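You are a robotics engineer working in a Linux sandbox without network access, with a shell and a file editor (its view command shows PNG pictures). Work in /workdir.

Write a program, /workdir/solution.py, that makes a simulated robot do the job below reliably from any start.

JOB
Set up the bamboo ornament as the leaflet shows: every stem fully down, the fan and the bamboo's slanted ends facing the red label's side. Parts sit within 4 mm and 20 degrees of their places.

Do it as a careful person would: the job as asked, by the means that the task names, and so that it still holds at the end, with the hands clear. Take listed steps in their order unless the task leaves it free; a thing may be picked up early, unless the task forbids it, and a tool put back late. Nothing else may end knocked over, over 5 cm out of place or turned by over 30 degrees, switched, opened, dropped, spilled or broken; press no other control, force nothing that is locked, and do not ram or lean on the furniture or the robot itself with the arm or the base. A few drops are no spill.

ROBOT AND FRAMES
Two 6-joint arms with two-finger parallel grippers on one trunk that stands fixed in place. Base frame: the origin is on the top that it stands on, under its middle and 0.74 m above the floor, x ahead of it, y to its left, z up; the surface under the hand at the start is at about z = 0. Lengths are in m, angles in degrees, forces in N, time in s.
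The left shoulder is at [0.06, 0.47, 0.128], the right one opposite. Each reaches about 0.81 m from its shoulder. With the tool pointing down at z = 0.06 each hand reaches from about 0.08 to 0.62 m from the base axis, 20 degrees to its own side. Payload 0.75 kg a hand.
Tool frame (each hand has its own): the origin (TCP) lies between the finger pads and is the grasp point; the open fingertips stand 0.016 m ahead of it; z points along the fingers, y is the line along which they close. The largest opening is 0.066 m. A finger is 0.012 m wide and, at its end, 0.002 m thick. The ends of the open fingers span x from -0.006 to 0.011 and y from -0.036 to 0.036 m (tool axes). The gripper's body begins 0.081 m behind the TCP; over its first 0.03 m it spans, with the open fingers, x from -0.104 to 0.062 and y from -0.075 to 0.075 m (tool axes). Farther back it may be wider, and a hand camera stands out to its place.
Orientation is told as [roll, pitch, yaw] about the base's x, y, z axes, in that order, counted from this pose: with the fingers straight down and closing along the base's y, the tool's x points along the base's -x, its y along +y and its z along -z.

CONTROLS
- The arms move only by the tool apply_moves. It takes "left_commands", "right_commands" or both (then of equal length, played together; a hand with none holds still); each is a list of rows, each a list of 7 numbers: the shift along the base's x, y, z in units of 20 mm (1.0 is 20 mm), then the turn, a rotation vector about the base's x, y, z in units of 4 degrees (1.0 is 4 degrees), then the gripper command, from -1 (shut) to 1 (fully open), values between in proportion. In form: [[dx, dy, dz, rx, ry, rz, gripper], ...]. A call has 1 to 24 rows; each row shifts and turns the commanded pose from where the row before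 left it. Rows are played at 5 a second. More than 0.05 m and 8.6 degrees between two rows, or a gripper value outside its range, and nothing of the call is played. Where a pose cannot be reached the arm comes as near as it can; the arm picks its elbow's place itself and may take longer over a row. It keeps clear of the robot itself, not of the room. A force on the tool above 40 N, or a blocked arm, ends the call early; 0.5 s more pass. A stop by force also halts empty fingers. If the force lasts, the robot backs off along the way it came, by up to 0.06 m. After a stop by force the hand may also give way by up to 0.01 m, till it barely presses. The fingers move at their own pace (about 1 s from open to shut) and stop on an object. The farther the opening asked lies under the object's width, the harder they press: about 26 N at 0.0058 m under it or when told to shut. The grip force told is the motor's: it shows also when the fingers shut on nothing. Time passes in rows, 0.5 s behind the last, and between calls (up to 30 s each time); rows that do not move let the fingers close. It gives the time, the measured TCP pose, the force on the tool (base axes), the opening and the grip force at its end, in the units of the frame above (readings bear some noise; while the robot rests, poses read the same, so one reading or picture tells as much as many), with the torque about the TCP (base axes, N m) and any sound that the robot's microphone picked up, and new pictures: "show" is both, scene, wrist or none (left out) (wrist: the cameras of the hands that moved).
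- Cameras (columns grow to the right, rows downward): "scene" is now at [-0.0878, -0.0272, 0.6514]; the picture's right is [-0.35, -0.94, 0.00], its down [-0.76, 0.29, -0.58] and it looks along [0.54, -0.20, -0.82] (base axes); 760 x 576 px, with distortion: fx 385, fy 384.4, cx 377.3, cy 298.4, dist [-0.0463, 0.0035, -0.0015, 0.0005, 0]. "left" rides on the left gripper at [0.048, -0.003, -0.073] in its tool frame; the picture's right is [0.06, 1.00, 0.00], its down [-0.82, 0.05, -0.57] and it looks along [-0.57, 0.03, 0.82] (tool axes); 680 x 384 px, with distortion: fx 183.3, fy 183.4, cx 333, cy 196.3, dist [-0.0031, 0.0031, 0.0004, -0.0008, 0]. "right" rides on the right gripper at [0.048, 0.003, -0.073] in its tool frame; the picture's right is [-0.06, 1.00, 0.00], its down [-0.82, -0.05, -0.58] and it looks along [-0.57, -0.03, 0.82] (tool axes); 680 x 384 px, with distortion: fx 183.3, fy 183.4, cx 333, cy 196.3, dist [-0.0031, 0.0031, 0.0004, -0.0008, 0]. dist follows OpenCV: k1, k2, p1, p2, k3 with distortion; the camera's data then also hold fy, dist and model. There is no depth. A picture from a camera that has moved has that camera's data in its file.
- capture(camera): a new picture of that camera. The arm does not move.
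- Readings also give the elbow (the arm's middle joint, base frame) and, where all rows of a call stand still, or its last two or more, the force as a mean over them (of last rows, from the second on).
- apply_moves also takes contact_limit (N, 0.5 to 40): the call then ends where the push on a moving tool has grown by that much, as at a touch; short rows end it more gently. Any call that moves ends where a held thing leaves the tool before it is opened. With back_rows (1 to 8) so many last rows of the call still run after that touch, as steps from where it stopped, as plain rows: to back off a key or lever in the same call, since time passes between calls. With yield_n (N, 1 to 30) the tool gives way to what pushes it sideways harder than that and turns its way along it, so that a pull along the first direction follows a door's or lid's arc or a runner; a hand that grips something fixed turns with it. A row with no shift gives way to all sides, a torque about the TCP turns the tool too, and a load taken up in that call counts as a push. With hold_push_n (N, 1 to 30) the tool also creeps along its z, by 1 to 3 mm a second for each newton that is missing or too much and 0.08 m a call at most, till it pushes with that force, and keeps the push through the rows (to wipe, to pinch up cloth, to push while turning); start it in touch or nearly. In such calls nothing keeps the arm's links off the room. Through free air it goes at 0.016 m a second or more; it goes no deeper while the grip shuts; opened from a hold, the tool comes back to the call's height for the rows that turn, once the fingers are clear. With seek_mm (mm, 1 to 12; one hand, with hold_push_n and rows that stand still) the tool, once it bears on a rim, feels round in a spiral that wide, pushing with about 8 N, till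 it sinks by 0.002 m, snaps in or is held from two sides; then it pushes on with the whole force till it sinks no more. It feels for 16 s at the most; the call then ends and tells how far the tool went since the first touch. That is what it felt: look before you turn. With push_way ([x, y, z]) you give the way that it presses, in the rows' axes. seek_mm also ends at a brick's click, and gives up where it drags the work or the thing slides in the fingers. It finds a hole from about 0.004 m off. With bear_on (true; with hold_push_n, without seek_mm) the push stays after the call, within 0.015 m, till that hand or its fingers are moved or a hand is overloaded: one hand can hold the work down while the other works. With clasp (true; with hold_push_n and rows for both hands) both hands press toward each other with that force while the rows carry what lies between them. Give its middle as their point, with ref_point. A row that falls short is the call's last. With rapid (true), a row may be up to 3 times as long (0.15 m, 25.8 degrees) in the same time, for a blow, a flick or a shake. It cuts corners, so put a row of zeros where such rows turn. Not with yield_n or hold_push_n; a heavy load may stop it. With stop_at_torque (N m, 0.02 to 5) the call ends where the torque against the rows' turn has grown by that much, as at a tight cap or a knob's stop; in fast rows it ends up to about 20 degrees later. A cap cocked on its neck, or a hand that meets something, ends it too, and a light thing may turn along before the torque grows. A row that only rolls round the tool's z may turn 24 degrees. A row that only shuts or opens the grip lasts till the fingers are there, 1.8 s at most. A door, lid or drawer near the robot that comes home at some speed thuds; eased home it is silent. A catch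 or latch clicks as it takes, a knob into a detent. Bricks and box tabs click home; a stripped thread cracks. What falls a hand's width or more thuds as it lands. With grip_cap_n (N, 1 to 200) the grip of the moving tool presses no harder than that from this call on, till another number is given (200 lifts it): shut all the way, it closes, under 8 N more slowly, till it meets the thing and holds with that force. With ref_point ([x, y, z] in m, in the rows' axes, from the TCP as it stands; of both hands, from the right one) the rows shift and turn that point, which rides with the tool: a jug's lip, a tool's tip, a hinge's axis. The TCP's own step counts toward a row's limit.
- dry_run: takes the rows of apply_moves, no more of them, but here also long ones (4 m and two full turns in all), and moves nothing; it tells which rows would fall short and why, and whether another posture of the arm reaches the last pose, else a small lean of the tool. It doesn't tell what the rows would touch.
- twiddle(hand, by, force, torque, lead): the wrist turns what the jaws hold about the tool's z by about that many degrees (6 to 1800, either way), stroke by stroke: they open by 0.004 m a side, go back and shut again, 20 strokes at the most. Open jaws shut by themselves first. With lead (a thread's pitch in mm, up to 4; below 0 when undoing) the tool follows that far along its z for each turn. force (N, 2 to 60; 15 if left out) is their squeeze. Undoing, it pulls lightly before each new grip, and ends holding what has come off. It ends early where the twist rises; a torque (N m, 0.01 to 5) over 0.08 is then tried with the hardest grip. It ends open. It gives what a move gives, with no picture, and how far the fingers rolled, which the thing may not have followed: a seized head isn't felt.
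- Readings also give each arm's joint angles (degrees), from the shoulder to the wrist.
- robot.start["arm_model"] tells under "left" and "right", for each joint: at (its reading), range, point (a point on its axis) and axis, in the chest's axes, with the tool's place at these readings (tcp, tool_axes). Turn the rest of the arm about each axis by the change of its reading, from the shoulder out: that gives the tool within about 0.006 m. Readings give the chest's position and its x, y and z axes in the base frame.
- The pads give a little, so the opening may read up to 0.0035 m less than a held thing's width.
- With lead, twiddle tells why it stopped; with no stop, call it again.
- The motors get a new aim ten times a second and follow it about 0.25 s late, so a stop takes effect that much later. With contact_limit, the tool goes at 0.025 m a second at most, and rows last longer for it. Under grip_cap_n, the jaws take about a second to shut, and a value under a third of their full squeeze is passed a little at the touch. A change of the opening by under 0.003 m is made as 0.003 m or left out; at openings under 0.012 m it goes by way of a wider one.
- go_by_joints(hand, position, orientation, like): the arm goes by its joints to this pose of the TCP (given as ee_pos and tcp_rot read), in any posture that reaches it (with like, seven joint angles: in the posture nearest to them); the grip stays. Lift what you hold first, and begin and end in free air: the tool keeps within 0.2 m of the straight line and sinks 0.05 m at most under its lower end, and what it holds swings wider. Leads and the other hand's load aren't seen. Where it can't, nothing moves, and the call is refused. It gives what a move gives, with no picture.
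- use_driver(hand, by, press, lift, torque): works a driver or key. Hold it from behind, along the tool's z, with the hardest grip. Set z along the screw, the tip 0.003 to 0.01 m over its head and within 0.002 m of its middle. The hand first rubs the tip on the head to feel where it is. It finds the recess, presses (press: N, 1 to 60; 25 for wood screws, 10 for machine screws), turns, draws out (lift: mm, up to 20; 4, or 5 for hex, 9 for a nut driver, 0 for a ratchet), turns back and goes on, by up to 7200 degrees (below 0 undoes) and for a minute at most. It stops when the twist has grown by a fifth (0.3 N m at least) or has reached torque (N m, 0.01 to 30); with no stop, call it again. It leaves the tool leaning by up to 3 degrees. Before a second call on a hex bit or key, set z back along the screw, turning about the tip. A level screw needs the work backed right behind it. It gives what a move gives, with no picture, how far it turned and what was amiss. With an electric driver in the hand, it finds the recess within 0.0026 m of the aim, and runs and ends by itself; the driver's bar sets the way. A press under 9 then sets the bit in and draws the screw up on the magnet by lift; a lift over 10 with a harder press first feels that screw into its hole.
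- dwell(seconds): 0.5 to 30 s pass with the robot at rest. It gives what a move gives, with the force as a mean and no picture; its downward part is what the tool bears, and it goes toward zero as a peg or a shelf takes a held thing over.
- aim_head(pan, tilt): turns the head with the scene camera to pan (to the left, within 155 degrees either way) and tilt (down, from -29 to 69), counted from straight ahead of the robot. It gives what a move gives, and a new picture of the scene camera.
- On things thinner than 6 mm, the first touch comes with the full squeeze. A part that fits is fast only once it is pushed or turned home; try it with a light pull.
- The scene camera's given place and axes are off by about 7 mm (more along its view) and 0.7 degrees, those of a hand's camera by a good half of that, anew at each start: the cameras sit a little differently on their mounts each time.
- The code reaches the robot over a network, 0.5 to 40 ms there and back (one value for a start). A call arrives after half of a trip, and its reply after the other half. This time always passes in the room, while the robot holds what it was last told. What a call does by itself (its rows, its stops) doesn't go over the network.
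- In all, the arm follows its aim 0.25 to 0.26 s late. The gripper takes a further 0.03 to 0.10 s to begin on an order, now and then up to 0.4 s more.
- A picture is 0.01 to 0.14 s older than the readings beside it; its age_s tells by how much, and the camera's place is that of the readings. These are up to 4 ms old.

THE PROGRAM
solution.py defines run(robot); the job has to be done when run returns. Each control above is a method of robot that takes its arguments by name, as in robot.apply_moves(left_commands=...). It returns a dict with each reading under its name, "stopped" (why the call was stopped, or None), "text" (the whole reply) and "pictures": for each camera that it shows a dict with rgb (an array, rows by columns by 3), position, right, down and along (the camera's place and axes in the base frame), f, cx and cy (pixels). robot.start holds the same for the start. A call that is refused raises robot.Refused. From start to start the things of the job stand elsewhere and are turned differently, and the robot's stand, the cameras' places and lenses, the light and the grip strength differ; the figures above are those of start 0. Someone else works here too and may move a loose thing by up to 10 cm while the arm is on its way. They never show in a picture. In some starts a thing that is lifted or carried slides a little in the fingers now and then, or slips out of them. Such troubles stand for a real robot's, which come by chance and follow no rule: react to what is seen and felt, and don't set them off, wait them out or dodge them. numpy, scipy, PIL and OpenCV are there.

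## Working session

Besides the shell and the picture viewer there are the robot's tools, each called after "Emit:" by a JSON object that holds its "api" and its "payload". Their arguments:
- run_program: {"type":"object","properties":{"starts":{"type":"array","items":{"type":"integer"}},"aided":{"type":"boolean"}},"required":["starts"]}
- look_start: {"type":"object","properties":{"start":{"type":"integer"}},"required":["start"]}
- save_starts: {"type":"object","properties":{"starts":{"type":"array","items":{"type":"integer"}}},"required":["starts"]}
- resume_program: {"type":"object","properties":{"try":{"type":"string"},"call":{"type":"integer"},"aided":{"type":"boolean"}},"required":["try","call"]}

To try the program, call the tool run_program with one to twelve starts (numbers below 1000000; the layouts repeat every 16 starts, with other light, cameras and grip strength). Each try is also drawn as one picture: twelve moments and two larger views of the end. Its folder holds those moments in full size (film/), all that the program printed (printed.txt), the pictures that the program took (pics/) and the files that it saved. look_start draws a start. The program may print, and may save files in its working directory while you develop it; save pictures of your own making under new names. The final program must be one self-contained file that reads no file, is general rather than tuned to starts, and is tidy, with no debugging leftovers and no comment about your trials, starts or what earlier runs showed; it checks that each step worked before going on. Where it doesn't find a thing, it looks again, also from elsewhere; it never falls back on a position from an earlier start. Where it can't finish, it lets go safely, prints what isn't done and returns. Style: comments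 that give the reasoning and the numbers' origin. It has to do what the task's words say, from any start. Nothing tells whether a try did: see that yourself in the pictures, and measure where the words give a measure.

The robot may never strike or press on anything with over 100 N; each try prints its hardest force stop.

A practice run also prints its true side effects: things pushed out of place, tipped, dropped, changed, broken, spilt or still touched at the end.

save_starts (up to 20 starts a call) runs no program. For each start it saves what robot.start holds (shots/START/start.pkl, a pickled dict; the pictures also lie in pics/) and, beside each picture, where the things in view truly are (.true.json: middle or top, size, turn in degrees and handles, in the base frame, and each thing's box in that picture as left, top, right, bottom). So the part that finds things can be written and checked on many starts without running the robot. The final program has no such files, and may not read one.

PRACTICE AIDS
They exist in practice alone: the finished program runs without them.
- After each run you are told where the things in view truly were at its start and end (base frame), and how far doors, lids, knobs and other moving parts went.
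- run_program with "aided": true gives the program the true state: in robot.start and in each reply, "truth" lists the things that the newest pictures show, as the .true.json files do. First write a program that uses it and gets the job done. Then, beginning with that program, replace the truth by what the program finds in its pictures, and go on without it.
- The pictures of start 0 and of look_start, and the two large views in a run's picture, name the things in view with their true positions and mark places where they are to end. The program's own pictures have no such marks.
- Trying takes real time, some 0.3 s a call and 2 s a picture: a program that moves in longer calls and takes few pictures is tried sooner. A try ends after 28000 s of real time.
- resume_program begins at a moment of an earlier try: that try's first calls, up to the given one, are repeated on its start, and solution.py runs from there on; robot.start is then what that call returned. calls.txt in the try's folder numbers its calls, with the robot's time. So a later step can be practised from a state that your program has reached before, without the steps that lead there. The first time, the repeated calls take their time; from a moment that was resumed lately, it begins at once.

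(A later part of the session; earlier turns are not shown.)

```bash
cd /workdir && wc -l src/*.py && cat build.sh && cat src/a_head.py && cat src/g_find.py
```

```text
   102 src/a_head.py
   137 src/b_kin.py
    92 src/bb_looks.py
   207 src/c_parts.py
   313 src/d_arm.py
   238 src/e_view.py
   147 src/f_scene.py
   492 src/g_find.py
   262 src/h_plan.py
   466 src/i_job.py
  2456 total
#!/bin/bash
# build.sh extra files...
cd /workdir; export LC_ALL=C; cat src/*.py "$@" > solution.py
from collections import namedtuple
from contextlib import suppress
from copy import copy

import cv2
import numpy as np
from scipy.ndimage import map_coordinates
from scipy.optimize import least_squares
from scipy.spatial.distance import cdist
from scipy.spatial.transform import Rotation

MM, DEG = 1e-3, np.pi / 180
X, Y, Z = np.eye(3)
ORIGIN = np.eye(4)


class Trouble(Exception):
    """A step did not work; the caller looks again and tries anew."""


class NoWay(Trouble):
    """An arm cannot get to where it was sent; it has not set out."""


class Unseen(Trouble):
    """The pictures do not show a part in the fingers that should have it."""


# ---------------------------------------------------------------- poses
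# A pose is a 4 x 4 matrix. All helpers also take stacks of them.

def pose(rotation=np.eye(3), position=(0, 0, 0)):
    rotation, position = np.asarray(rotation, float), np.asarray(position, float)
    T = np.zeros(np.broadcast_shapes(rotation.shape[:-2], position.shape[:-1]) + (4, 4))
    T[..., :3, :3], T[..., :3, 3], T[..., 3, 3] = rotation, position, 1
    return T


def shift(position):
    return pose(position=position)


def along(axis, distance):
    return shift(np.multiply.outer(distance, axis))


def turn(axis, angle):
    return twist(np.multiply.outer(angle, np.r_[0, 0, 0, axis]))


def twist(step):
    """The pose of a shift (first three numbers) and a rotation vector (last three)."""
    step = np.asarray(step, float)
    rotation = Rotation.from_rotvec(step[..., 3:].reshape(-1, 3)).as_matrix()
    return pose(rotation.reshape(step.shape[:-1] + (3, 3)), step[..., :3])


def inverse(T):
    back = np.swapaxes(T[..., :3, :3], -1, -2)
    return pose(back, -(back @ T[..., :3, 3:])[..., 0])


def trued(T):
    """Rid of the rounding errors that would grow as poses are built on one another."""
    rotation = T[..., :3, :3]
    return pose(1.5 * rotation - 0.5 * rotation @ np.swapaxes(rotation, -1, -2) @ rotation, T[..., :3, 3])


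def carry(T, points):
    """Points (..., n, 3) given in the frame T, in the frame that T is given in."""
    return points @ np.swapaxes(T[..., :3, :3], -1, -2) + T[..., None, :3, 3]


def difference(start, end):
    """The shift and the rotation vector, in base axes, that lead from one pose to another."""
    rotation = end[..., :3, :3] @ np.swapaxes(start[..., :3, :3], -1, -2)
    vector = Rotation.from_matrix(rotation.reshape(-1, 3, 3)).as_rotvec()
    return np.concatenate([end[..., :3, 3] - start[..., :3, 3],
                           vector.reshape(rotation.shape[:-2] + (3,))], -1)


def norm(v):
    return np.linalg.norm(v, axis=-1)


def unit(v):
    return v / (norm(v)[..., None] + 1e-12)


def wrapped(angle):
    return (angle + np.pi) % (2 * np.pi) - np.pi


def heading(T):
    return np.arctan2(T[..., 1, 0], T[..., 0, 0])


def grid(*axes):
    """All combinations of the given values, one in each row."""
    return np.stack(np.meshgrid(*axes, indexing="ij"), -1).reshape(-1, len(axes)).astype(float)


# ---------------------------------------------------------------- finding things by their colours

def bits_at(view, frames, points):
    """The view's colour bits (poses, points) where it shows these points of a thing."""
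    seen_from = (inverse(view.camera) @ frames).astype(np.float32)
    x, y, z = (seen_from[:, i, :3] @ points.T + seen_from[:, i, 3:] for i in range(3))
    z = np.maximum(z, np.float32(1e-3))
    (fx, fy), (cx, cy), (width, height) = (
        v.tolist() for v in (view.lens.focal, view.lens.centre + 0.5, view.lens.size))
    return view.bits.ravel()[np.clip(y / z * fy + cy, 0, height - 1).astype(np.int32) * width
                             + np.clip(x / z * fx + cx, 0, width - 1).astype(np.int32)]


def agreement(look, frames, views, shown=None):
    """How well the views' colours bear out a thing at each of these poses: near 1 if each of its
    sections is seen in its colours, 0 if nothing is known, below 0 if they speak against it.
    Near views count most. `shown` may tell for each view which patches nothing else hides."""
    count, points = len(look.points), np.vstack([look.points, look.around])
    right, wrong = np.zeros((2, len(frames), count), np.float32)
    filled, empty = np.zeros((2, len(frames), len(look.around)), np.float32)
    for n, view in enumerate(views):
        bits = bits_at(view, frames, points)
        bits, around = bits[:, :count], bits[:, count:]
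        eyes = carry(inverse(frames), view.eye[None])[:, 0].astype(np.float32)
        distance = norm(eyes - look.points.mean(0))[:, None]
        trust = np.minimum(1, 0.22 / distance) ** 2
        facing = np.maximum(eyes @ look.areas.T - (look.points * look.areas).sum(1), 0) * (trust / distance)
        if shown is not None:
            facing *= shown[n]
        hit = bits & look.good > 0
        right += facing * hit
        wrong += facing * ((bits > 0) & ~hit & (bits & look.idle == 0))
        filled += trust * (around & look.colour > 0)
        empty += trust * ((around > 0) & (around & look.colour == 0))
    shares = (look.sections[:, None] == np.unique(look.sections)).astype(np.float32)
    shares /= norm(look.areas) @ shares
    right, wrong = right @ shares, wrong @ shares
    score = ((right - wrong) / (right + wrong + 0.04)).mean(1)
    if len(look.around):
        # A point beside the thing may lie before or behind it in most views, but not in all.
        score -= 0.7 * np.clip((filled - 2 * empty) / (filled + empty + 0.1), 0, 1).mean(1)
    return score


class Guess:
    """What is expected of a pose before looking: a frame, and by how much (one sigma) it may be
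    shifted along and turned about the axes of a pivot."""

    def __init__(self, frame, pivot, millimetres, degrees):
        self.frame, self.pivot = frame, pivot
        self.spread = np.r_[np.broadcast_to(millimetres, 3) * MM, np.broadcast_to(degrees, 3) * DEG]

    def frames(self, steps):
        """The poses that lie so many sigmas off."""
        return trued(self.pivot @ twist(steps * self.spread) @ inverse(self.pivot) @ self.frame)


def level_guess(frame, millimetres, degrees):
    return Guess(frame, frame, (millimetres, millimetres, 0), (0, 0, degrees))


def evolve(score, crowd, vary, rounds=12, size=150):
    """The best of a crowd that is thinned out and varied again and again, ever less."""
    scores = score(crowd)
    for scale, kept in zip(np.geomspace(1, 0.06, rounds), np.geomspace(size / 5, 4, rounds)):
        best = np.argsort(-scores)[:int(kept)]
        young = vary(crowd[np.resize(best, size)], scale)
        crowd, scores = np.concatenate([crowd[best], young]), np.r_[scores[best], score(young)]
    return crowd[scores.argmax()]


def search_near(look, guess, views, rng, solids):
    """The pose near a guess that the colours bear out best, as steps of that guess."""
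    shown = [view.sees(carry(guess.frame, look.points), solids) for view in views]

    def score(steps):
        return agreement(look, guess.frames(steps), views, shown) - 0.004 * (steps ** 2).sum(1)

    def vary(steps, scale):
        return steps + scale * rng.normal(0, 0.8, steps.shape) * (rng.random(steps.shape) < 0.6)

    return evolve(score, rng.normal(0, 1, (400, 6)) * np.linspace(0, 1.3, 400)[:, None], vary)


def search_level(look, views, places, yaws, rng):
    """The best pose on the table for a thing at or near one of the places (x, y), and its score."""
    def score(poses):
        return agreement(look, level_pose(*poses.T), views)

    def vary(poses, scale):
        return poses + scale * rng.normal(0, [10 * MM, 10 * MM, 8 * DEG], poses.shape)

    best = evolve(score, np.c_[places, yaws], vary)
    return level_pose(*best), score(best[None])[0]


# The space over the table in which parts are looked for, a point every centimetre.
SPACE = (grid(np.arange(-40, 680, 10), np.arange(-660, 260, 10), np.r_[8:160:12]) * MM).astype(np.float32)


def likely_places(colour, views, others):
    """Points of SPACE, 2 cm apart, that most views show in this colour, the likeliest first."""
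    right, wrong, hits = np.zeros((3, len(SPACE)), np.float32)
    for view in views:
        # Widened, as a thin thing would fall between the points.
        wide = cv2.dilate(view.bits & colour, np.ones((5, 5), np.uint8)) | view.bits & OPEN
        wide[[0, -1]] = wide[:, [0, -1]] = 0
        bits = lookup(wide, view.pixels(SPACE))
        hit, trust = bits & colour > 0, np.minimum(1, 0.22 / norm(SPACE - view.eye)) ** 2
        right, wrong, hits = right + trust * hit, wrong + trust * (bits == OPEN), hits + hit
    support = (right - 0.6 * wrong) / (right + wrong + 0.6) * (hits > 1)
    best = np.argsort(-support)[:8000]
    points = SPACE[best[support[best] > 0.1]]
    points, places = points[gaps(points, 0.0, others) > 5 * MM], []
    while len(points) and len(places) < 400:
        places.append(points[0])
        points = points[norm(points - points[0]) > 18 * MM]
    return np.array(places).reshape(-1, 3)


def lowest(kind, frames):
    """The height in mm of a part's lowest point."""
    return carry(frames, np.vstack([piece.points[::3] for piece in kind.look.pieces]))[..., 2].min(-1) / MM


def leeway(kind, frames, solids):
    """The gap in mm between some solids and a part's axis, leaving out what may be in a hole."""
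    core = np.outer(np.linspace(36, kind.length - 10, 6), Z) * MM
    return gaps(carry(frames, core), 0.0, solids).min(-1) / MM


def search_part(kind, views, places, others, base, rng):
    """The likeliest poses of a part whose colour is at one of the places, and their scores."""
    def rest(frames):
        """How far each is over what it could rest on (a top, a hole's floor), in mm."""
        on_base = np.abs(carry(inverse(base), frames[:, :3, 3])[:, :2]).max(1) < BASE_HALF * MM
        upright = frames[:, 2, 2] > 0.94
        floor = np.where(on_base, np.where(upright, HOLE_FLOOR, RIM_TOP), upright * STAND_FLOOR / 2)
        return lowest(kind, frames) - floor

    def score(frames):
        # It may also lean on something, so being off the ground costs little close to other things.
        over, gap = rest(frames), leeway(kind, frames, others)
        adrift = np.maximum(np.minimum(over, np.clip(gap, 8, 25)), -over)
        return agreement(kind.look, frames, views) - 0.015 * np.maximum(adrift - 3, 0) - 0.05 * np.maximum(4 - gap, 0)

    def vary(frames, scale):
        # About the heart or about the foot, as either may be known better than the other.
        pivots = along(Z, rng.choice([0, kind.heart], len(frames)) * MM)
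        steps = rng.normal(0, [5 * MM] * 2 + [8 * MM] + [10 * DEG] * 2 + [50 * DEG], (len(frames), 6))
        return frames @ pivots @ twist(scale * steps * (rng.random(steps.shape) < 0.5)) @ inverse(pivots)

    # It stands, or else it lies on its side or leans on something. The kale can stand on its head.
    found = []
    for tilts, count in ((0,), 600), ((45, 80, 85, 90, 180 if kind is KALE else 90), 1200):
        hearts = places[(rng.random(count) ** 2 * len(places)).astype(int)] + rng.normal(0, 4 * MM, (count, 3))
        frames = (shift(hearts) @ turn(Z, rng.uniform(0, 2 * np.pi, count))
                  @ turn(X, rng.choice(tilts, count) * DEG)
                  @ turn(Z, rng.uniform(0, 2 * np.pi, count)) @ along(Z, -kind.heart * MM))
        frames[::2, 2, 3] -= rest(frames[::2]) * MM
        found.append(evolve(score, frames, vary, rounds=13))
    return found, score(np.array(found))


# ---------------------------------------------------------------- measuring things by their outlines

def outline(look, frame, view):
    """Points on a thing's outlines in a view, with a row for each: its place in the thing's
    frame, the outward direction in the picture, and its piece's roughness, colours and tint."""
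    seen_from = inverse(view.camera) @ frame
    eye, rows, polygons = inverse(seen_from)[:3, 3], [np.zeros((0, 11))], []
    for piece in look.pieces:
        points = carry(seen_from, piece.points)
        pixels, shown = view.lens.pixels(points), points[:, 2] > 8 * MM
        if piece.normals is not None:
            shown &= (unit(eye - piece.points) * piece.normals).sum(1) > 0.12
            second = np.flatnonzero(shown & np.roll(shown, -1))
            first = (second + 1) % len(points)
        else:
            first = np.flatnonzero(shown)
            if len(first) > 2:
                first = first[cv2.convexHull(pixels[first].astype(np.float32), returnPoints=False)[:, 0]]
            second = np.roll(first, -1)
        if len(first) < 3:
            continue
        sides = pixels[second] - pixels[first]
        outward = unit(sides)[:, ::-1] * [1, -1]
        # A point every 2.5 pixels, as the middle of the piece is seen; 90 points at the most.
        pixel = norm(points.mean(0)) / view.lens.focal[0]
        ends = np.r_[0, np.cumsum(np.minimum(
            norm(sides), norm(piece.points[second] - piece.points[first]) / pixel))]
        count = int(np.clip(ends[-1] / 2.5, 4, 90))
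        at = np.interp((np.arange(count) + 0.5) * ends[-1] / count, ends, np.arange(len(ends)))
        side, share = at.astype(int), at[:, None] % 1
        hull = len(polygons) if piece.normals is None else -1
        rows.append(np.c_[piece.points[first[side]] * (1 - share) + piece.points[second[side]] * share,
                          outward[side], piece.colours[first[side]] & piece.colours[second[side]],
                          np.tile([piece.rough, *piece.tint, hull], (count, 1))])
        if hull >= 0:
            polygons.append((pixels[first], outward, piece.rough / pixel))
    rows = np.vstack(rows)
    pixels = view.lens.pixels(carry(seen_from, rows[:, :3]))
    keep = lookup(view.bits, pixels) > 0
    for n, (corners, outward, rough) in enumerate(polygons):
        inside = (pixels @ outward.T - (corners * outward).sum(1)).max(1) < 0.5 + rough
        keep &= ~inside | (rows[:, 10] == n) | (rows[:, 10] < 0)
    rows = rows[keep]
    return rows[:, :3], rows[:, 3:5], rows[:, 6], rows[:, 5].astype(np.uint16), rows[:, 7:10]


ACROSS = np.arange(-15, 15.1, 0.5)  # pixels across an outline at which its edge is looked for


def edge_profiles(view, line, outward, colours, tint):
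    """Along the line through each point of an outline: how sharply the picture changes, and how
    much that looks like the edge of this thing. Its colours help but are not a must, since a
    glossy skin mirrors its surroundings where it is seen at a slant."""
    sideways = (0.7 * outward[:, None, ::-1] * [1, -1]).astype(np.float32)
    rgb = sum(cv2.remap(view.rgb, line + n * sideways, None, cv2.INTER_LINEAR).astype(np.float32)
              for n in (-1, 0, 1)) / 3
    bits = lookup(view.bits, line)
    step = np.roll(rgb, 2, 1) - np.roll(rgb, -2, 1)
    change = np.where(colours[:, None], norm(step), np.maximum((step * tint[:, None]).sum(2), 0))
    own = bits & colours[:, None] > 0
    inside = sum(np.roll(own, n, 1) * 1.0 for n in (2, 3, 5)) / 3
    outside = sum(np.roll(own, -n, 1) * 1.0 for n in (3, 4, 6)) / 3
    contrast = change / (40 + np.minimum(np.roll(rgb, 3, 1), np.roll(rgb, -3, 1)).mean(2))
    likeness = np.tanh(1.5 * contrast) * np.where(colours[:, None], (0.3 + 0.8 * inside) * (1 - 0.75 * outside), 1)
    likeness *= ((change >= np.roll(change, 1, 1)) & (change > np.roll(change, -1, 1))
                 & (np.roll(bits, 2, 1) > 0) & (np.roll(bits, -2, 1) > 0) & (np.abs(ACROSS) < 12.5))
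    return change, likeness


Fit = namedtuple("Fit", "frame steps count merit")
# Merit tells how well an outline lies on edges: over 0.6 for a true fit, mostly under 0.45 for a false one.
FOUND, FAINT = 0.5, 0.27


class Fitter:
    """Fits a thing's outline to the edges in some views, near a guess. Solids may hide it.
    Edges that `known` things (look, frame) account for count for little: the rim of a hole is
    easily taken for the foot that hangs before it. Each view as a whole may be off by `wobble`."""

    Edges = namedtuple("Edges", "slopes magnify noise worth change likeness")

    def __init__(self, look, guess, views, solids, known=(), wobble=0.5 * MM):
        self.look, self.guess, self.views, self.solids, self.wobble = look, guess, views, solids, wobble
        self.explained = [view.edges_of(known) for view in views]

    def edges(self, steps):
        """A row for each outline point that shows at a pose. Its slopes tell how far it moves
        outward, in pixels, with each of the steps and with each view's wobble."""
        frames = self.guess.frames(steps + np.vstack([np.zeros(6), 0.01 * np.eye(6)]))
        blocks = []
        for n, view in enumerate(self.views):
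            traits = outline(self.look, frames[0], view)
            free = view.sees(carry(frames[0], traits[0]), self.solids) if len(traits[0]) else []
            if not np.any(free):
                continue
            points, outward, rough, colours, tint = (trait[free] for trait in traits)
            places = carry(frames, points)
            pixels = view.pixels(places)
            magnify = norm(view.pixels(places[0] + MM * unit(np.cross(
                places[0] - view.eye, outward[:, ::-1] * [1, -1] @ view.camera[:3, :2].T))) - pixels[0]) / MM
            slopes = np.zeros((len(points), 6 + 2 * len(self.views)))
            slopes[:, :6] = ((pixels[1:] - pixels[0]) * outward).sum(2).T / 0.01
            slopes[:, 6 + 2 * n:8 + 2 * n] = outward * self.wobble * magnify[:, None]
            line = (pixels[0][:, None] + outward[:, None] * ACROSS[:, None]).astype(np.float32)
            change, likeness = edge_profiles(view, line, outward, colours, tint)
            # Neighbouring points err alike, the more so on a ragged head: each counts for a share only.
            worth = np.where(rough < MM, 1 / 3, 1 / 12)
            blocks.append((slopes, magnify, np.hypot(0.35, rough * magnify), worth, change,
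                           likeness * (1 - 0.85 * lookup(self.explained[n], line))))
        return self.Edges(*map(np.concatenate, zip(*blocks))) if blocks else None

    @staticmethod
    def rewards(edges, width):
        """What each point gains by lying at each place on its line, if it may be off by `width`."""
        near = np.zeros(edges.likeness.shape)
        for n in range(-9, 10):
            near = np.maximum(near, np.roll(edges.likeness, n, 1) * np.exp(-0.5 * (n / 2 / width[:, None]) ** 2))
        return np.log1p(near / 0.25)

    def leap(self, steps, rng):
        """The best pose within the lines' reach, as far as the outline moves in proportion."""
        edges = self.edges(steps)
        if edges is None:
            return steps
        table = self.rewards(edges, np.hypot(edges.noise + 0.4, self.wobble * edges.magnify))
        slopes, starts = edges.slopes[:, :6], np.arange(len(table)) * len(ACROSS)

        def score(crowd):
            at = np.clip(2 * ((crowd - steps) @ slopes.T - ACROSS[0]) + 0.5, 0, len(ACROSS) - 1).astype(np.intp)
            return table.ravel()[starts + at] @ edges.worth - 0.5 * (crowd ** 2).sum(1)

        def vary(crowd, scale):
            # By about as many pixels in every direction, unless the guess is narrower than that.
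            spread = np.linalg.inv(np.eye(6) + slopes.T @ slopes / len(slopes) / (2.5 * scale) ** 2)
            return crowd + rng.normal(0, 1, crowd.shape) * rng.random((len(crowd), 1)) @ np.linalg.cholesky(spread).T

        return evolve(score, vary(np.tile(steps, (1500, 1)), 3), vary, size=300)

    def refine(self, steps=np.zeros(6), slack=1.2 * MM):
        """The fit nearest to a pose, which may be off by `slack`."""
        state = np.r_[steps, np.zeros(2 * len(self.views))]
        for reach in np.geomspace(slack, 0.3 * MM, 3):
            edges = self.edges(state[:6])
            if edges is None:
                return Fit(self.guess.frames(state[:6]), state[:6], 0, 0)
            rows, expected = np.arange(len(edges.noise)), edges.slopes[:, 6:] @ state[6:]
            width = np.hypot(edges.noise + 0.4, reach * edges.magnify)
            peak = (edges.likeness * np.exp(-0.5 * ((ACROSS - expected[:, None]) / width[:, None]) ** 2)).argmax(1)
            before, top, after = (edges.change[rows, np.clip(peak + n, 0, len(ACROSS) - 1)] for n in (-1, 0, 1))
            found = ACROSS[peak] + 0.25 * np.clip((after - before) / (2 * top - before - after + 1e-6), -1, 1)
            slopes, offsets = edges.slopes / edges.noise[:, None], (found - expected) / edges.noise
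            move, likeness = np.zeros(len(state)), edges.likeness[rows, peak]
            for tolerance in (width / edges.noise, (width / edges.noise + 1.5) / 2, 1.5):
                left = offsets - slopes @ move
                weight = edges.worth * np.minimum(1, 2 * likeness) / (1 + (left / tolerance) ** 2) ** 1.5
                normal = slopes.T * weight @ slopes + np.eye(len(state))
                move = np.linalg.solve(normal, slopes.T @ (weight * offsets) - state)
            state = state + move
        reward = np.log1p(likeness * np.exp(-0.5 * (left / 1.5) ** 2) / 0.25).mean()
        return Fit(self.guess.frames(state[:6]), state[:6], len(rows), reward - 0.006 * state @ state)

    def locate(self, rng, by_colour=False):
        """The best fit anywhere near the guess. A loose guess is first narrowed down by colour."""
        starts = [np.zeros(6)]
        if by_colour:
            starts.append(search_near(self.look, self.guess, self.views, rng, self.solids))
        best = max((self.refine(self.leap(steps, rng)) for steps in starts), key=lambda fit: fit.merit)
        for _ in range(2):
            best = max(best, self.refine(self.leap(best.steps, rng)), key=lambda fit: fit.merit)
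        return best


def part_guess(kind, frame, millimetres, degrees, turning):
    return Guess(frame, frame @ along(Z, kind.heart * MM), millimetres,
                 (degrees, degrees, turning if kind.faces else 0))


def best_views(views, points, count):
    """Those that have most of the points in the picture, and are nearest."""
    worth = np.array([view.covers(points).mean() / norm(view.eye - points.mean(0)) for view in views])
    return [views[n] for n in np.argsort(-worth)[:count] if worth[n] > 0]


def axis_points(kind, frame):
    return carry(frame, along(Z, np.linspace(25, kind.length, 5) * MM)[:, :3, 3])


def fit_standing(kind, frame, views, scene, others):
    """Fits a part near a frame. Few views leave its lean unsure, and a stem that is gripped askew
    jams in its hole. So standing plumb is tried as well, and taken unless it fits clearly worse.
    A fit that reaches into the table or into other things loses merit."""
    views = best_views(views, axis_points(kind, frame), 5)
    fit = Fitter(kind.look, part_guess(kind, frame, 5, 7, 30), views, others).locate(scene.rng, by_colour=True)
    if fit.frame[2, 2] > 0.9:
        heart = carry(fit.frame, kind.heart * MM * Z[None])[0]
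        floor = min((0, STAND_FLOOR, HOLE_FLOOR), key=lambda z: abs(z - fit.frame[2, 3] / MM))
        plumb = level_pose(*heart[:2], heading(fit.frame)) @ along(Z, floor * MM)
        other = Fitter(kind.look, part_guess(kind, plumb, (3, 3, 2), 1, 15), views, others).locate(scene.rng)
        if other.merit > fit.merit - 0.17:
            fit = other
    intrusion = max(-3 - lowest(kind, fit.frame), 0) + 3 * max(-leeway(kind, fit.frame, others), 0)
    return fit._replace(merit=fit.merit - 0.04 * intrusion)


def look_alikes(kind, frame):
    """The poses easily taken for this one: turned about its axis or, lying, end for end."""
    heart = along(Z, kind.heart * MM)
    rolls = np.arange(0, 360 / kind.faces, 90) if kind.faces else [0]
    return [frame @ heart @ turn(X, flip * DEG) @ turn(Z, roll * DEG) @ inverse(heart)
            for flip in ((0, 180) if frame[2, 2] < 0.5 else (0,)) for roll in rolls if flip or roll]


def find_part(kind, hint, views, scene):
    """Looks for a part at a hinted frame, if any, then anywhere among the things found so far. A
    candidate found by colour has to be borne out by its outline. Gives the best Fit, or None."""
    others = scene.things()
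    fits = [] if hint is None else [fit_standing(kind, hint, views, scene, others)]
    rest = [view.without(scene.standing()) for view in views]
    places = likely_places(kind.colour, rest, others + FIXED)
    for _ in range(4):
        if not len(places) or any(fit.merit > 0.8 * kind.plain and fit.count > 40 for fit in fits):
            break
        near = norm(places - places[0]) < 0.13
        frames, scores = search_part(kind, rest, places[near][:30], others + FIXED, scene.base, scene.rng)
        for frame, score in zip(frames, scores):
            if score > max(0, scores.max() - 0.15):
                fits.append(fit_standing(kind, frame, views, scene, others))
        places = places[~near]

    def best():
        return max((fit for fit in fits if fit.count > 40), key=lambda fit: fit.merit, default=None)

    if best() and best().merit < kind.plain:
        fits += [fit_standing(kind, frame, views, scene, others) for frame in look_alikes(kind, best().frame)]
    return best()


def find_block(look, views, middle, reach, scene, solids):
    """Looks for the base or a stand within reach of a point. Gives a Fit."""
    rng = scene.rng
    frame, _ = search_level(look, views, middle[:2] + rng.uniform(-reach, reach, (2500, 2)),
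                            rng.uniform(-np.pi, np.pi, 2500), rng)
    views = best_views(views, carry(frame, look.points[::5]), 5)
    return Fitter(look, level_guess(frame, 5, 5), views, solids).locate(rng)


def find_stands(views, scene):
    """Looks for a stand under each upright part that is in none yet."""
    for part in scene.standing():
        foot = part.point([0]) * [1, 1, 0]
        if part.upright and gaps(foot, 0.0, scene.things(part))[0] > 0:
            fits = {half: find_block(look, views, foot[0], 60 * MM, scene, scene.things())
                    for half, look in STANDS.items()}
            (x, y), fit = max(fits.items(), key=lambda item: item[1].merit)
            stand = Solid(fit.frame, (-x, x), (-y, y), (0, STAND_TOP))
            if fit.merit > FOUND and stand.distance(foot + 10 * MM * Z)[0] < -5 * MM:
                scene.stands[x, y] = stand


def stand_stays(half, views, scene, millimetres):
    """Whether the views leave it open that a stand is still within about so many mm of its place."""
    stand = scene.stands[half]
    guess = level_guess(stand.frame @ along(Z, -STAND_TOP / 2 * MM), millimetres, 0.8 * millimetres)
    hiding = [solid for solid in scene.things() if solid is not stand] + scene.loads()
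    return not belied(Fitter(STANDS[half], guess, views, hiding).locate(scene.rng))


def find_leaflet(views, scene):
    """It leans at the table's far side and faces the robot."""
    rng = scene.rng
    frame, score = search_level(LEAFLET_LOOK, views, rng.uniform([0.3, -0.5], [0.65, 0.2], (3000, 2)),
                                rng.uniform(-130, -50, 3000) * DEG, rng)
    return frame if score > 0.3 else None


def borne_out(fit):
    return fit.merit > FOUND and fit.count > 30


def belied(fit):
    return fit.merit < 0.42 and fit.count > 40


def absent(part, fit, views, scene):
    """Whether both a fit near its place and the colours there speak against a part."""
    look, solids = part.kind.look, scene.things(part)
    shown = [view.sees(carry(part.frame, look.points), solids) for view in views]
    return belied(fit) and agreement(look, part.frame[None], views, shown)[0] < 0.1


def track_base(views, scene):
    """Follows the base if it has been nudged or moved, and then corrects each view's camera by
    it, so that what is measured in them is true to the base's holes."""
    hiding = scene.things(base=False) + scene.loads()
    fit = Fitter(BASE_LOOK, level_guess(scene.base, 2, 1), views, hiding).refine(slack=4 * MM)
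    if fit.count > 60 and fit.merit < 0.75:  # the base's outline is plainer than any part's
        other = find_block(BASE_LOOK, views, scene.base[:3, 3], 0.13, scene, hiding)
        if borne_out(other) and other.merit > fit.merit + 0.15:
            fit = other
    if borne_out(fit):
        scene.move_base(fit.frame)
    for view in views:
        seen = Fitter(BASE_LOOK, Guess(scene.base, view.camera, 0.8, 0.25), [view], hiding, wobble=0).refine()
        if borne_out(seen):
            view.camera = scene.base @ inverse(seen.frame) @ view.camera
    return borne_out(fit)


def swing_way(part):
    """The direction in which a held part's foot moves if it swings about the line between the pads."""
    return unit(np.cross(part.holder.tool[:3, 1], part.frame[:3, 2]))


def swing_shows(part, view, solids):
    """Whether a view has a held part's lower stem in sight, and from across the way it can swing."""
    stem = part.point([4, 17, 30])
    return (view.covers(stem) & view.sees(stem, solids) & (np.abs(unit(stem - view.eye) @ swing_way(part)) < 0.8)).any()


def grip_guess(part, scale, swing):
    """A held part may have slid along the pads, and swung by so many degrees."""
    axis, across = part.frame[:3, 2], swing_way(part)
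    pivot = pose(np.c_[across, np.cross(axis, across), axis],
                 part.point((part.holder.tool[:3, 3] - part.point(0)) @ axis / MM))
    return Guess(part.frame, pivot, (min(0.7 * swing, 7.5), 1.4 * scale, 3 * scale),
                 (1.6 * scale, swing, 6 * scale if part.kind.faces else 0))
```

```bash
cd /workdir && cat src/h_plan.py src/f_scene.py
```

```text
# ---------------------------------------------------------------- where to look from

def outlooks(arm, targets, distances, shun_other):
    """Postures, clear of everything, from which the arm's camera has one of the targets in the
    open upper part of its picture. Gives them with the camera's poses."""
    count, rng = len(targets), arm.scene.rng
    roll = rng.uniform(-np.pi, np.pi, count) * (rng.random(count) < 0.5)
    tools = (tool_facing(rng.uniform(-np.pi, np.pi, count), rng.uniform(0, 85 * DEG, count))
             @ turn(Z, roll))
    cameras = tools @ arm.camera
    pixels = rng.uniform([0.2, 0.16], [0.8, 0.33], (count, 2)) * arm.lens.size
    rays = unit((cameras[:, :3, :3] @ arm.lens.rays(pixels)[..., None])[..., 0])
    tools[:, :3, 3] = targets - rays * rng.uniform(*distances, (count, 1)) - cameras[:, :3, 3]
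    q, room = posture(tools, arm.shoulder)
    good = np.flatnonzero(room > 2 * DEG)[:400]
    good = good[arm.clearance(q[good], shun_other=shun_other) > 16 * MM]
    return q[good], tools[good] @ arm.camera


def showing(lens, area, cameras, points, near):
    """How well each camera shows each point, from 0 to 1, and from which direction. Beyond `near`
    things get small; flat views come out dark, and steep ones hide a part's stem under its head."""
    toward = cameras[..., None, :3, 3] - points
    inside = lookup(area, lens.pixels(carry(inverse(cameras), points))) > 0
    slope = np.interp(unit(toward)[..., 2], [0.25, 0.5, 0.87, 1], [0.02, 1, 1, 0.35])
    return inside * slope * np.minimum(1, near / norm(toward)) ** 2, unit(toward)


def offers(arm, points, weights, distances, earlier, solids, shun_other=False):
    """Outlooks on some points: postures, camera poses, and how much each adds to earlier views.
    A point that has been seen is worth less, and hardly anything from the same direction."""
    targets = points[arm.scene.rng.choice(len(points), 4000, p=weights / weights.sum())]
    q, cameras = outlooks(arm, targets, distances, shun_other)
    near = np.mean(distances)
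    # The arm comes to rest a degree or two off, so the points must be well inside the picture.
    area = cv2.erode(arm.lens.open_area(arm.camera, arm.width), np.ones((21, 21), np.uint8))
    gain, directions = showing(arm.lens, area, cameras, points, near)
    for view in earlier:
        seen, direction = showing(view.lens, view.bits, view.camera, points, near)
        alike = np.exp(-norm(directions - direction) ** 2 / 0.6)
        gain *= 1 - seen * view.sees(points, solids) * (0.3 + 0.65 * alike)
    best = np.argsort(-gain @ weights)[:max(60, 4000 // len(points))]
    screen = arm.other.screen(arm.other.ahead[:1]) if shun_other else None
    free = unhidden(cameras[best, :3, 3], points, solids, screen)
    return q[best], cameras[best], (gain[best] * free) @ weights


# ---------------------------------------------------------------- how to hold a part

AZIMUTHS = np.arange(0, 360, 10) * DEG
BACK_OFF = 45 * MM              # the fingers come and go along their own axis from this far
HOVER = (HOLE_DEPTH + 12) * MM  # over its seat, a part waits 12 mm above the hole
LET_GO = 12 * MM                # it is let go this far above its seat, and slides down the rest
SPARE = 10 * MM                 # the fingers open at least this much wider than what they take
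REPICK, HANDOVER = 6, 12        # what these detours cost, on the scale of ease()


class Grasps:
    """The ways to hold a kind of part. Each has a height on its axis, a tilt (0: from the top,
    180: from the foot) and a depth (how far the TCP goes past the axis), and comes in all
    AZIMUTHS round the axis. `tools` are the tool's poses in the part's frame."""

    def __init__(self, kind):
        hold, self.tilt, self.depth = grid(range(len(kind.holds)), np.r_[0:91:10, 110, 130, 155, 180],
                                           [-12, -7, 0]).T
        self.height, half = np.array(kind.holds)[hold.astype(int)].T
        self.width = 2 * half * MM
        self.tools = (along(Z, self.height[:, None] * MM) @ tool_facing(AZIMUTHS, self.tilt[:, None] * DEG)
                      @ along(Z, self.depth[:, None] * MM))
        # A hold with the fingertips alone is less sure, and so is one from the side: there the
        # part can swing about the line between the pads, and the arm is at its softest.
        self.cost = (self.depth / 9) ** 2 + np.sin(self.tilt * DEG) ** 2
        own = kind.solids(ORIGIN)
        self.usable = np.zeros(self.tools.shape[:2], bool)
        for n, tools in enumerate(self.tools):
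            if self.depth[n] < -10 and half[n] > STEM:
                continue
            tools = tools if kind.depth else tools[:1]
            shut, apart = gripper_balls(self.width[n] + 3 * MM), gripper_balls(self.width[n] + SPARE)
            coming = tools[:, None] @ along(Z, np.linspace(0, -BACK_OFF, 4))
            self.usable[n] = ((gaps(carry(tools, shut[:, :3]), shut[:, 3], own).min(-1) > 0)
                              & (gaps(carry(coming, apart[:, :3]), apart[:, 3], own).min((1, 2)) > 4 * MM))

    def rate(self, rating, wanted):
        """Applies a rating to the wanted grasps; gives a table (way, azimuth) of costs."""
        costs = np.full(self.usable.shape, np.inf)
        for width in np.unique(self.width):
            chosen = np.broadcast_to(wanted, costs.shape) & (self.width == width)[:, None]
            if chosen.any():
                costs[chosen] = rating(self.tools[chosen], width)
        return costs


GRASPS = {kind: Grasps(kind) for kind in set(ORDER)}


def ease(arm, stages, solids, shun_other=False):
    """Rates short straight moves that belong together. A stage is (tool poses, opening).
    Gives a cost for each move, infinite where it cannot be made."""
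    q, room = posture(np.array([tools for tools, _ in stages]), arm.shoulder)
    swing, room = np.abs(q - q[0]).max((0, 2)), room.min(0)
    gap = np.where((room > 0) & (swing < 55 * DEG), AMPLE, -1.0)
    for postures, (_, opening) in zip(q, stages):
        alive = np.flatnonzero(gap > 0)
        for some in np.array_split(alive, len(alive) // 600 + 1):
            gap[some] = np.minimum(gap[some], arm.clearance(postures[some], gripper_balls(opening),
                                                            solids, shun_other))
    cost = (6 * np.exp(-gap.clip(0) / (5 * MM)) + 1.5 * np.exp(-room.clip(0) / (7 * DEG))
            + (swing / (35 * DEG)) ** 2
            + sum(4 * np.exp(-(norm((q[0] - bad) * arm.LEVERS) / 0.12) ** 2) for bad in arm.shunned))
    return np.where(gap > 1 * MM, cost, np.inf)


def backed_off(tools, share=1.0):
    return tools @ along(Z, -share * BACK_OFF)


def open_stages(tools, width):
    return [(backed_off(tools, share), width + SPARE) for share in (0, 0.5, 1)]


def best_opening(arm, tool, width, solids):
    """The opening that leaves as much room inside the fingers as outside, up to 14 mm a side."""
    q = posture(backed_off(tool, np.linspace(0, 1, 4)), arm.shoulder)[0]
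    return max(np.minimum(width + np.r_[8:29:4] * MM, WIDEST), key=lambda opening: min(
        (opening - width) / 2, arm.clearance(q, gripper_balls(opening), solids).min()))


def placing_ease(arm, part, hole, tools, width):
    """For grasps given as tool poses in the frame of the hole's seat."""
    seat = arm.scene.seat(hole)
    return ease(arm, open_stages(seat @ along(Z, LET_GO) @ tools, width)
                + [(seat @ along(Z, HOVER) @ tools, width)], arm.scene.obstacles(part))


def way_out(part):
    """The shift that frees a part: up its axis out of a hole, else straight up."""
    return (part.frame[:3, 2] if part.upright else Z) * HOVER


def picking_ease(arm, part, tools, width):
    tools = part.frame @ tools
    cost = ease(arm, open_stages(tools, width) + [(shift(way_out(part)) @ tools, width)],
                arm.scene.obstacles(part, LOW_TABLE))
    tips = gripper_balls(width + SPARE)[[0, 3, len(FINGER_BALLS), len(FINGER_BALLS) + 3], :3]
    return np.where(carry(tools, tips)[..., 2].min(-1) > 2 * MM, cost, np.inf)


def best_of(tables):
    """The cheapest entry of {arm: costs (way, azimuth)}: cost, arm, way, azimuth."""
    arm = min(tables, key=lambda arm: tables[arm].min())
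    return tables[arm].min(), arm, *np.unravel_index(tables[arm].argmin(), tables[arm].shape)


class Plan:
    """The costs of bringing a part into its hole. One that no hand can put in facing the right
    way goes in turned and is picked up again. `whim` adds chance, so that a new try differs."""

    def __init__(self, arms, part, hole, whim):
        self.arms, self.part, self.hole, self.whim = arms, part, hole, whim
        self.grasps = grasps = GRASPS[part.kind]
        self.holding = np.where(grasps.usable, grasps.cost[:, None], np.inf)
        self.holding += whim * arms[0].scene.rng.random(self.holding.shape)
        placing = {arm: grasps.rate(lambda *grasp: placing_ease(arm, part, hole, *grasp),
                                    grasps.usable.any(1, keepdims=True)) for arm in arms}
        count = len(AZIMUTHS)
        # What is left to do once it is in the hole, turned by each of the AZIMUTHS.
        self.turning = np.zeros(count)
        if part.kind.faces:
            once = REPICK + np.array([min((self.holding + costs + np.roll(costs, -n, 1)).min()
                                          for costs in placing.values()) for n in range(count)])
            once[::count // part.kind.faces] = 0
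            self.turning = np.min([once[n] + np.roll(once, n) for n in range(count)], 0)
        # What is left to do once a hand has it in each grasp.
        self.home = {arm: np.min([np.roll(costs, -n, 1) + self.turning[n] for n in range(count)], 0)
                     for arm, costs in placing.items()}

    def taking_over(self, taker, tool, width):
        """The costs (way, azimuth) of taking the part out of a hand that has it at `tool`.
        If the taker cannot place it either, it hands it back in another grasp."""
        giver = np.vstack([np.c_[carry(frame, balls[:, :3]), balls[:, 3]] for frame, opening in
                           open_stages(tool, width)[::2] for balls in [gripper_balls(opening)]])

        def rating(tools, width):
            balls = gripper_balls(width + SPARE)
            centres = carry(np.array([tools, backed_off(tools, 0.6)]), balls[:, :3])
            gap = gaps(centres, balls[:, 3], [], (giver[:, :3], giver[:, 3])).min((0, 2))
            return np.where(gap > 4 * MM, 8 * np.exp(-gap.clip(0) / (6 * MM)), np.inf)

        costs = self.holding + np.minimum(self.home[taker], 2 * HANDOVER)
        draw = costs + 5 * taker.scene.rng.random(costs.shape)
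        return costs + self.grasps.rate(rating, np.isfinite(costs) & (draw <= np.sort(draw, None)[800]))

    def first_grasp(self):
        """Cost, arm, way and azimuth of the best way to pick the part up."""
        grasps = self.grasps
        # A lying part that is taken far from its middle may swing down as it is lifted.
        lever = (grasps.height[:, None] - self.part.kind.length / 2) * norm(self.part.frame[:2, 2])
        picking = {arm: self.holding + (lever / 30) ** 2
                   + grasps.rate(lambda *grasp: picking_ease(arm, self.part, *grasp), grasps.usable)
                   for arm in self.arms}
        totals = {arm: picking[arm] + self.home[arm] for arm in self.arms}
        if best_of(totals)[0] > HANDOVER + 6:
            for arm, costs in picking.items():
                for way in np.argsort(costs.min(1))[:14]:
                    grasp = way, costs[way].argmin()
                    if np.isfinite(costs[grasp]):
                        rest = self.taking_over(arm.other, grasps.tools[grasp], grasps.width[way]).min()
                        totals[arm][grasp] = min(totals[arm][grasp], costs[grasp] + HANDOVER + rest)
        return best_of(totals)

    def seating(self):
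        """Cost and turn of the best way to put the part in as it is held."""
        arm = self.part.holder
        costs = (placing_ease(arm, self.part, self.hole, turn(Z, AZIMUTHS) @ inverse(self.part.grip), arm.width)
                 + self.turning + self.whim * arm.scene.rng.random(len(AZIMUTHS)))
        return costs.min(), AZIMUTHS[costs.argmin()]

    def meeting(self):
        """Where both hands can have the held part: its frame, and the taker's way and azimuth."""
        giver, taker, grasps = self.part.holder, self.part.holder.other, self.grasps
        rng, solids, held = giver.scene.rng, giver.scene.obstacles(), inverse(self.part.grip)
        costs, found = self.taking_over(taker, held, giver.width), []
        for grasp in zip(*np.unravel_index(np.argsort(costs, None)[:30], costs.shape)):
            # Between the arms and low, so that it would not fall far.
            frames = (pose(Rotation.random(3000, rng).as_matrix(),
                           rng.uniform([0.15, -0.2, 0.1], [0.42, 0.2, 0.3], (3000, 3)))
                      @ along(Z, -self.part.kind.heart * MM))
            hands = (giver, held, giver.width), (taker, grasps.tools[grasp], grasps.width[grasp[0]])
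            for arm, tool, _ in hands:
                frames = frames[posture(frames @ tool, arm.shoulder)[1] > 5 * DEG]
            frames = frames[giver.clearance(posture(frames @ held, giver.shoulder)[0], shun_other=False) > 20 * MM]
            if len(frames):
                total = (costs[grasp] + 4 * frames[:, 2, 3]
                         + sum(ease(arm, open_stages(frames @ tool, width), solids) for arm, tool, width in hands))
                found.append((total.min(), frames[total.argmin()], *grasp))
        cost, *best = min(found, key=lambda entry: entry[0], default=[np.inf])
        if not np.isfinite(cost):
            raise Trouble(f"the {self.part.kind.name} cannot be handed over as it is held")
        return best


def resting_place(part):
    """The tool pose that lays a held part as low as it can on a free piece of the table."""
    arm, count = part.holder, 6000
    rng, solids = arm.scene.rng, arm.scene.obstacles(table=LOW_TABLE)
    tools = (tool_facing(rng.uniform(-np.pi, np.pi, count), rng.uniform(0, 80 * DEG, count))
             @ turn(Z, rng.uniform(-np.pi, np.pi, count)))
    balls = arm.on_tool()
    lowest = (carry(tools, balls[:, :3])[..., 2] - balls[:, 3]).min(1)
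    tools[:, :3, 3] = np.c_[rng.uniform([0.1, -0.35], [0.45, 0.12], (count, 2)), 3 * MM - lowest]
    tools = tools[posture(tools, arm.shoulder)[1] > 0]
    own = part.balls_in(part.grip)
    centres = carry(tools, own[:, :3])
    cost = (ease(arm, open_stages(tools, arm.width) + [(shift(HOVER * Z) @ tools, arm.width)], solids)
            + centres[..., 2].mean(1) / (5 * MM)
            + (AMPLE - gaps(centres, own[:, 3], solids[:-1]).min(1)) / (2 * MM))
    if not np.isfinite(cost).any():
        raise Trouble(f"there is no room to put the {part.kind.name} down")
    return tools[cost.argmin()]


# ---------------------------------------------------------------- what stands on the table

class Part:
    def __init__(self, kind, frame=None):
        self.kind = kind
        self.place = frame  # its frame, unless it is held; while it is lost, its last known one
        self.lost = frame is None
        self.holder = None  # the Arm that has it; then `grip` is its frame in the tool's
        self.grip = None

    @property
    def frame(self):
        return self.holder.tool @ self.grip if self.holder else self.place

    def put(self, frame):
        self.place, self.lost = trued(frame), False
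        if self.holder:
            self.grip = inverse(self.holder.tool) @ self.place

    def pass_to(self, arm):
        """Notes that this arm now has it, or none."""
        frame = self.frame
        if self.holder:
            self.holder.load = None
        self.holder = arm
        if arm:
            arm.load, arm.held_width = self, arm.width
        self.put(frame)

    def balls_in(self, frame):
        balls = self.kind.balls()
        return np.c_[carry(frame, balls[:, :3]), balls[:, 3]]

    def point(self, height):
        """A point of its axis, so many mm over its foot."""
        return self.frame[:3, 3] + np.multiply.outer(np.multiply(height, MM), self.frame[:3, 2])

    @property
    def upright(self):
        return self.frame[2, 2] > 0.94


# The fingertips may come close to the table for a thing that lies there: it counts as lower then.
TABLE, LOW_TABLE = (Solid(ORIGIN, (-1000, 1500), (-1500, 1500), (-200, top)) for top in (0, -5))
# The robot's own mast and arm bases, and the neighbouring work place with its leads, boxes and
# chart, which is simply kept out of. It starts 0.15 m to the robot's left at the nearest.
FIXED = [cylinder(ORIGIN, 58, (0, 60)), cylinder(shift([-0.01, 0, 0]), 45, (0, 300)),
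         Solid(ORIGIN, (-160, 20), (-70, 70), (300, 750))]
for _shoulder in SHOULDERS.values():
    FIXED += [cylinder(shift(_shoulder * [1, 1, 0]), 112, (0, 22)),
              cylinder(shift(_shoulder * [1, 1, 0]), 72, (0, 160))]
NEIGHBOUR = [Solid(ORIGIN, (150, 410), (185, 900), (0, 16)),
             Solid(ORIGIN, (390, 800), (150, 900), (0, 105)),
             Solid(ORIGIN, (500, 800), (270, 900), (0, 330))]
# Till the table has been looked over, all of it counts as covered with things as high as a
# sprig in its stand, its middle as high as the tall bamboo, and its far side as the leaflet.
UNSEEN = [Solid(ORIGIN, (-50, 800), (-750, 200), (0, 135)),
          Solid(ORIGIN, (120, 800), (-300, 200), (0, 195)),
          Solid(ORIGIN, (470, 800), (-550, 150), (0, 270))]


class Scene:
    def __init__(self):
        self.rng = np.random.default_rng(0)
        self.base = None      # its pose
        self.leaflet = None   # its pose
        self.stands = {}      # a solid for each of STANDS
        self.parts = [Part(kind) for kind in ORDER]
        self.unseen = UNSEEN  # where there may be things not yet found
        self.sought = []      # the parts that the last search did not find

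    @property
    def unsure(self):
        """Whether a part has gone missing and has not been looked for since."""
        return any(part.lost and part not in self.sought for part in self.parts)

    def mind_the_lost(self):
        """Keeps the arms above wherever a lost part may be: within 0.2 m of its last place, since
        things are moved by 0.1 m and may roll on, or anywhere if it was never seen."""
        self.sought = [part for part in self.parts if part.lost]
        self.unseen = UNSEEN[-1:] if self.leaflet is None else []
        for part in self.sought:
            height = (0, part.kind.length + STAND_FLOOR)
            self.unseen.append(Solid(ORIGIN, (-50, 800), (-750, 200), height) if part.place is None
                               else cylinder(shift(part.place[:3, 3] * [1, 1, 0]), 200, height))

    def standing(self, without=None):
        """The parts whose places are known and that no hand holds."""
        return [part for part in self.parts if not (part is without or part.lost or part.holder)]

    def things(self, without=None, base=True):
        """The solids of all that has been found, which may hide something or be in the way."""
        found = list(self.stands.values())
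        if base and self.base is not None:
            found.append(Solid(self.base, (-BASE_HALF, BASE_HALF), (-BASE_HALF, BASE_HALF), (0, RIM_TOP)))
        if self.leaflet is not None:
            found += leaflet_solids(self.leaflet)
        return found + [solid for part in self.standing(without) for solid in part.kind.solids(part.frame)]

    def loads(self):
        return [solid for part in self.parts if part.holder for solid in part.kind.solids(part.frame)]

    def looks(self, without=None):
        return [(BASE_LOOK, self.base)] + [(part.kind.look, part.frame) for part in self.standing(without)]

    def obstacles(self, without=None, table=TABLE):
        return self.things(without) + FIXED + NEIGHBOUR + self.unseen + [table]

    def seat(self, hole):
        """The frame of a part that stands fully down in a hole."""
        return self.base @ shift([*HOLES[hole], HOLE_FLOOR * MM])

    def hole_of(self, part):
        """The number of the base's hole that a part stands in, or None."""
        if part.lost or part.holder or not part.upright:
            return None
        foot = carry(inverse(self.base), part.point([0]))[0]
        apart = norm(HOLES - foot[:2])
        return apart.argmin() if apart.min() < 12 * MM and foot[2] < (BASE_TOP - 5) * MM else None

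    def part_in(self, hole):
        return next((part for part in self.parts if self.hole_of(part) == hole), None)

    def move_base(self, frame):
        for part in self.parts:
            if self.hole_of(part) is not None:
                part.put(frame @ inverse(self.base) @ part.frame)
        self.base = frame

    def done(self, hole):
        """Whether the hole's part is in it, within the job's 4 mm and 20 degrees less a reserve
        for the error in measuring."""
        part = self.part_in(hole)
        if part is None or part.kind is not ORDER[hole]:
            return False
        off = carry(inverse(self.seat(hole)), part.point([part.kind.length / 2]))[0] / MM
        turned = wrapped((heading(part.frame) - heading(self.base)) * part.kind.faces)
        return (norm(off[:2]) < 3.3 and off[2] < part.kind.length / 2 + 3.5
                and abs(turned) <= 14 * DEG * part.kind.faces)


def leaflet_solids(frame):
    return [Solid(frame @ turn(X, -LEAFLET_LEAN), (-LEAFLET_HALF, LEAFLET_HALF), (0, 40),
                  (0, LEAFLET_SLOPE)),
            Solid(frame, (-LEAFLET_HALF, LEAFLET_HALF), (60, 195), (0, 110))]
```

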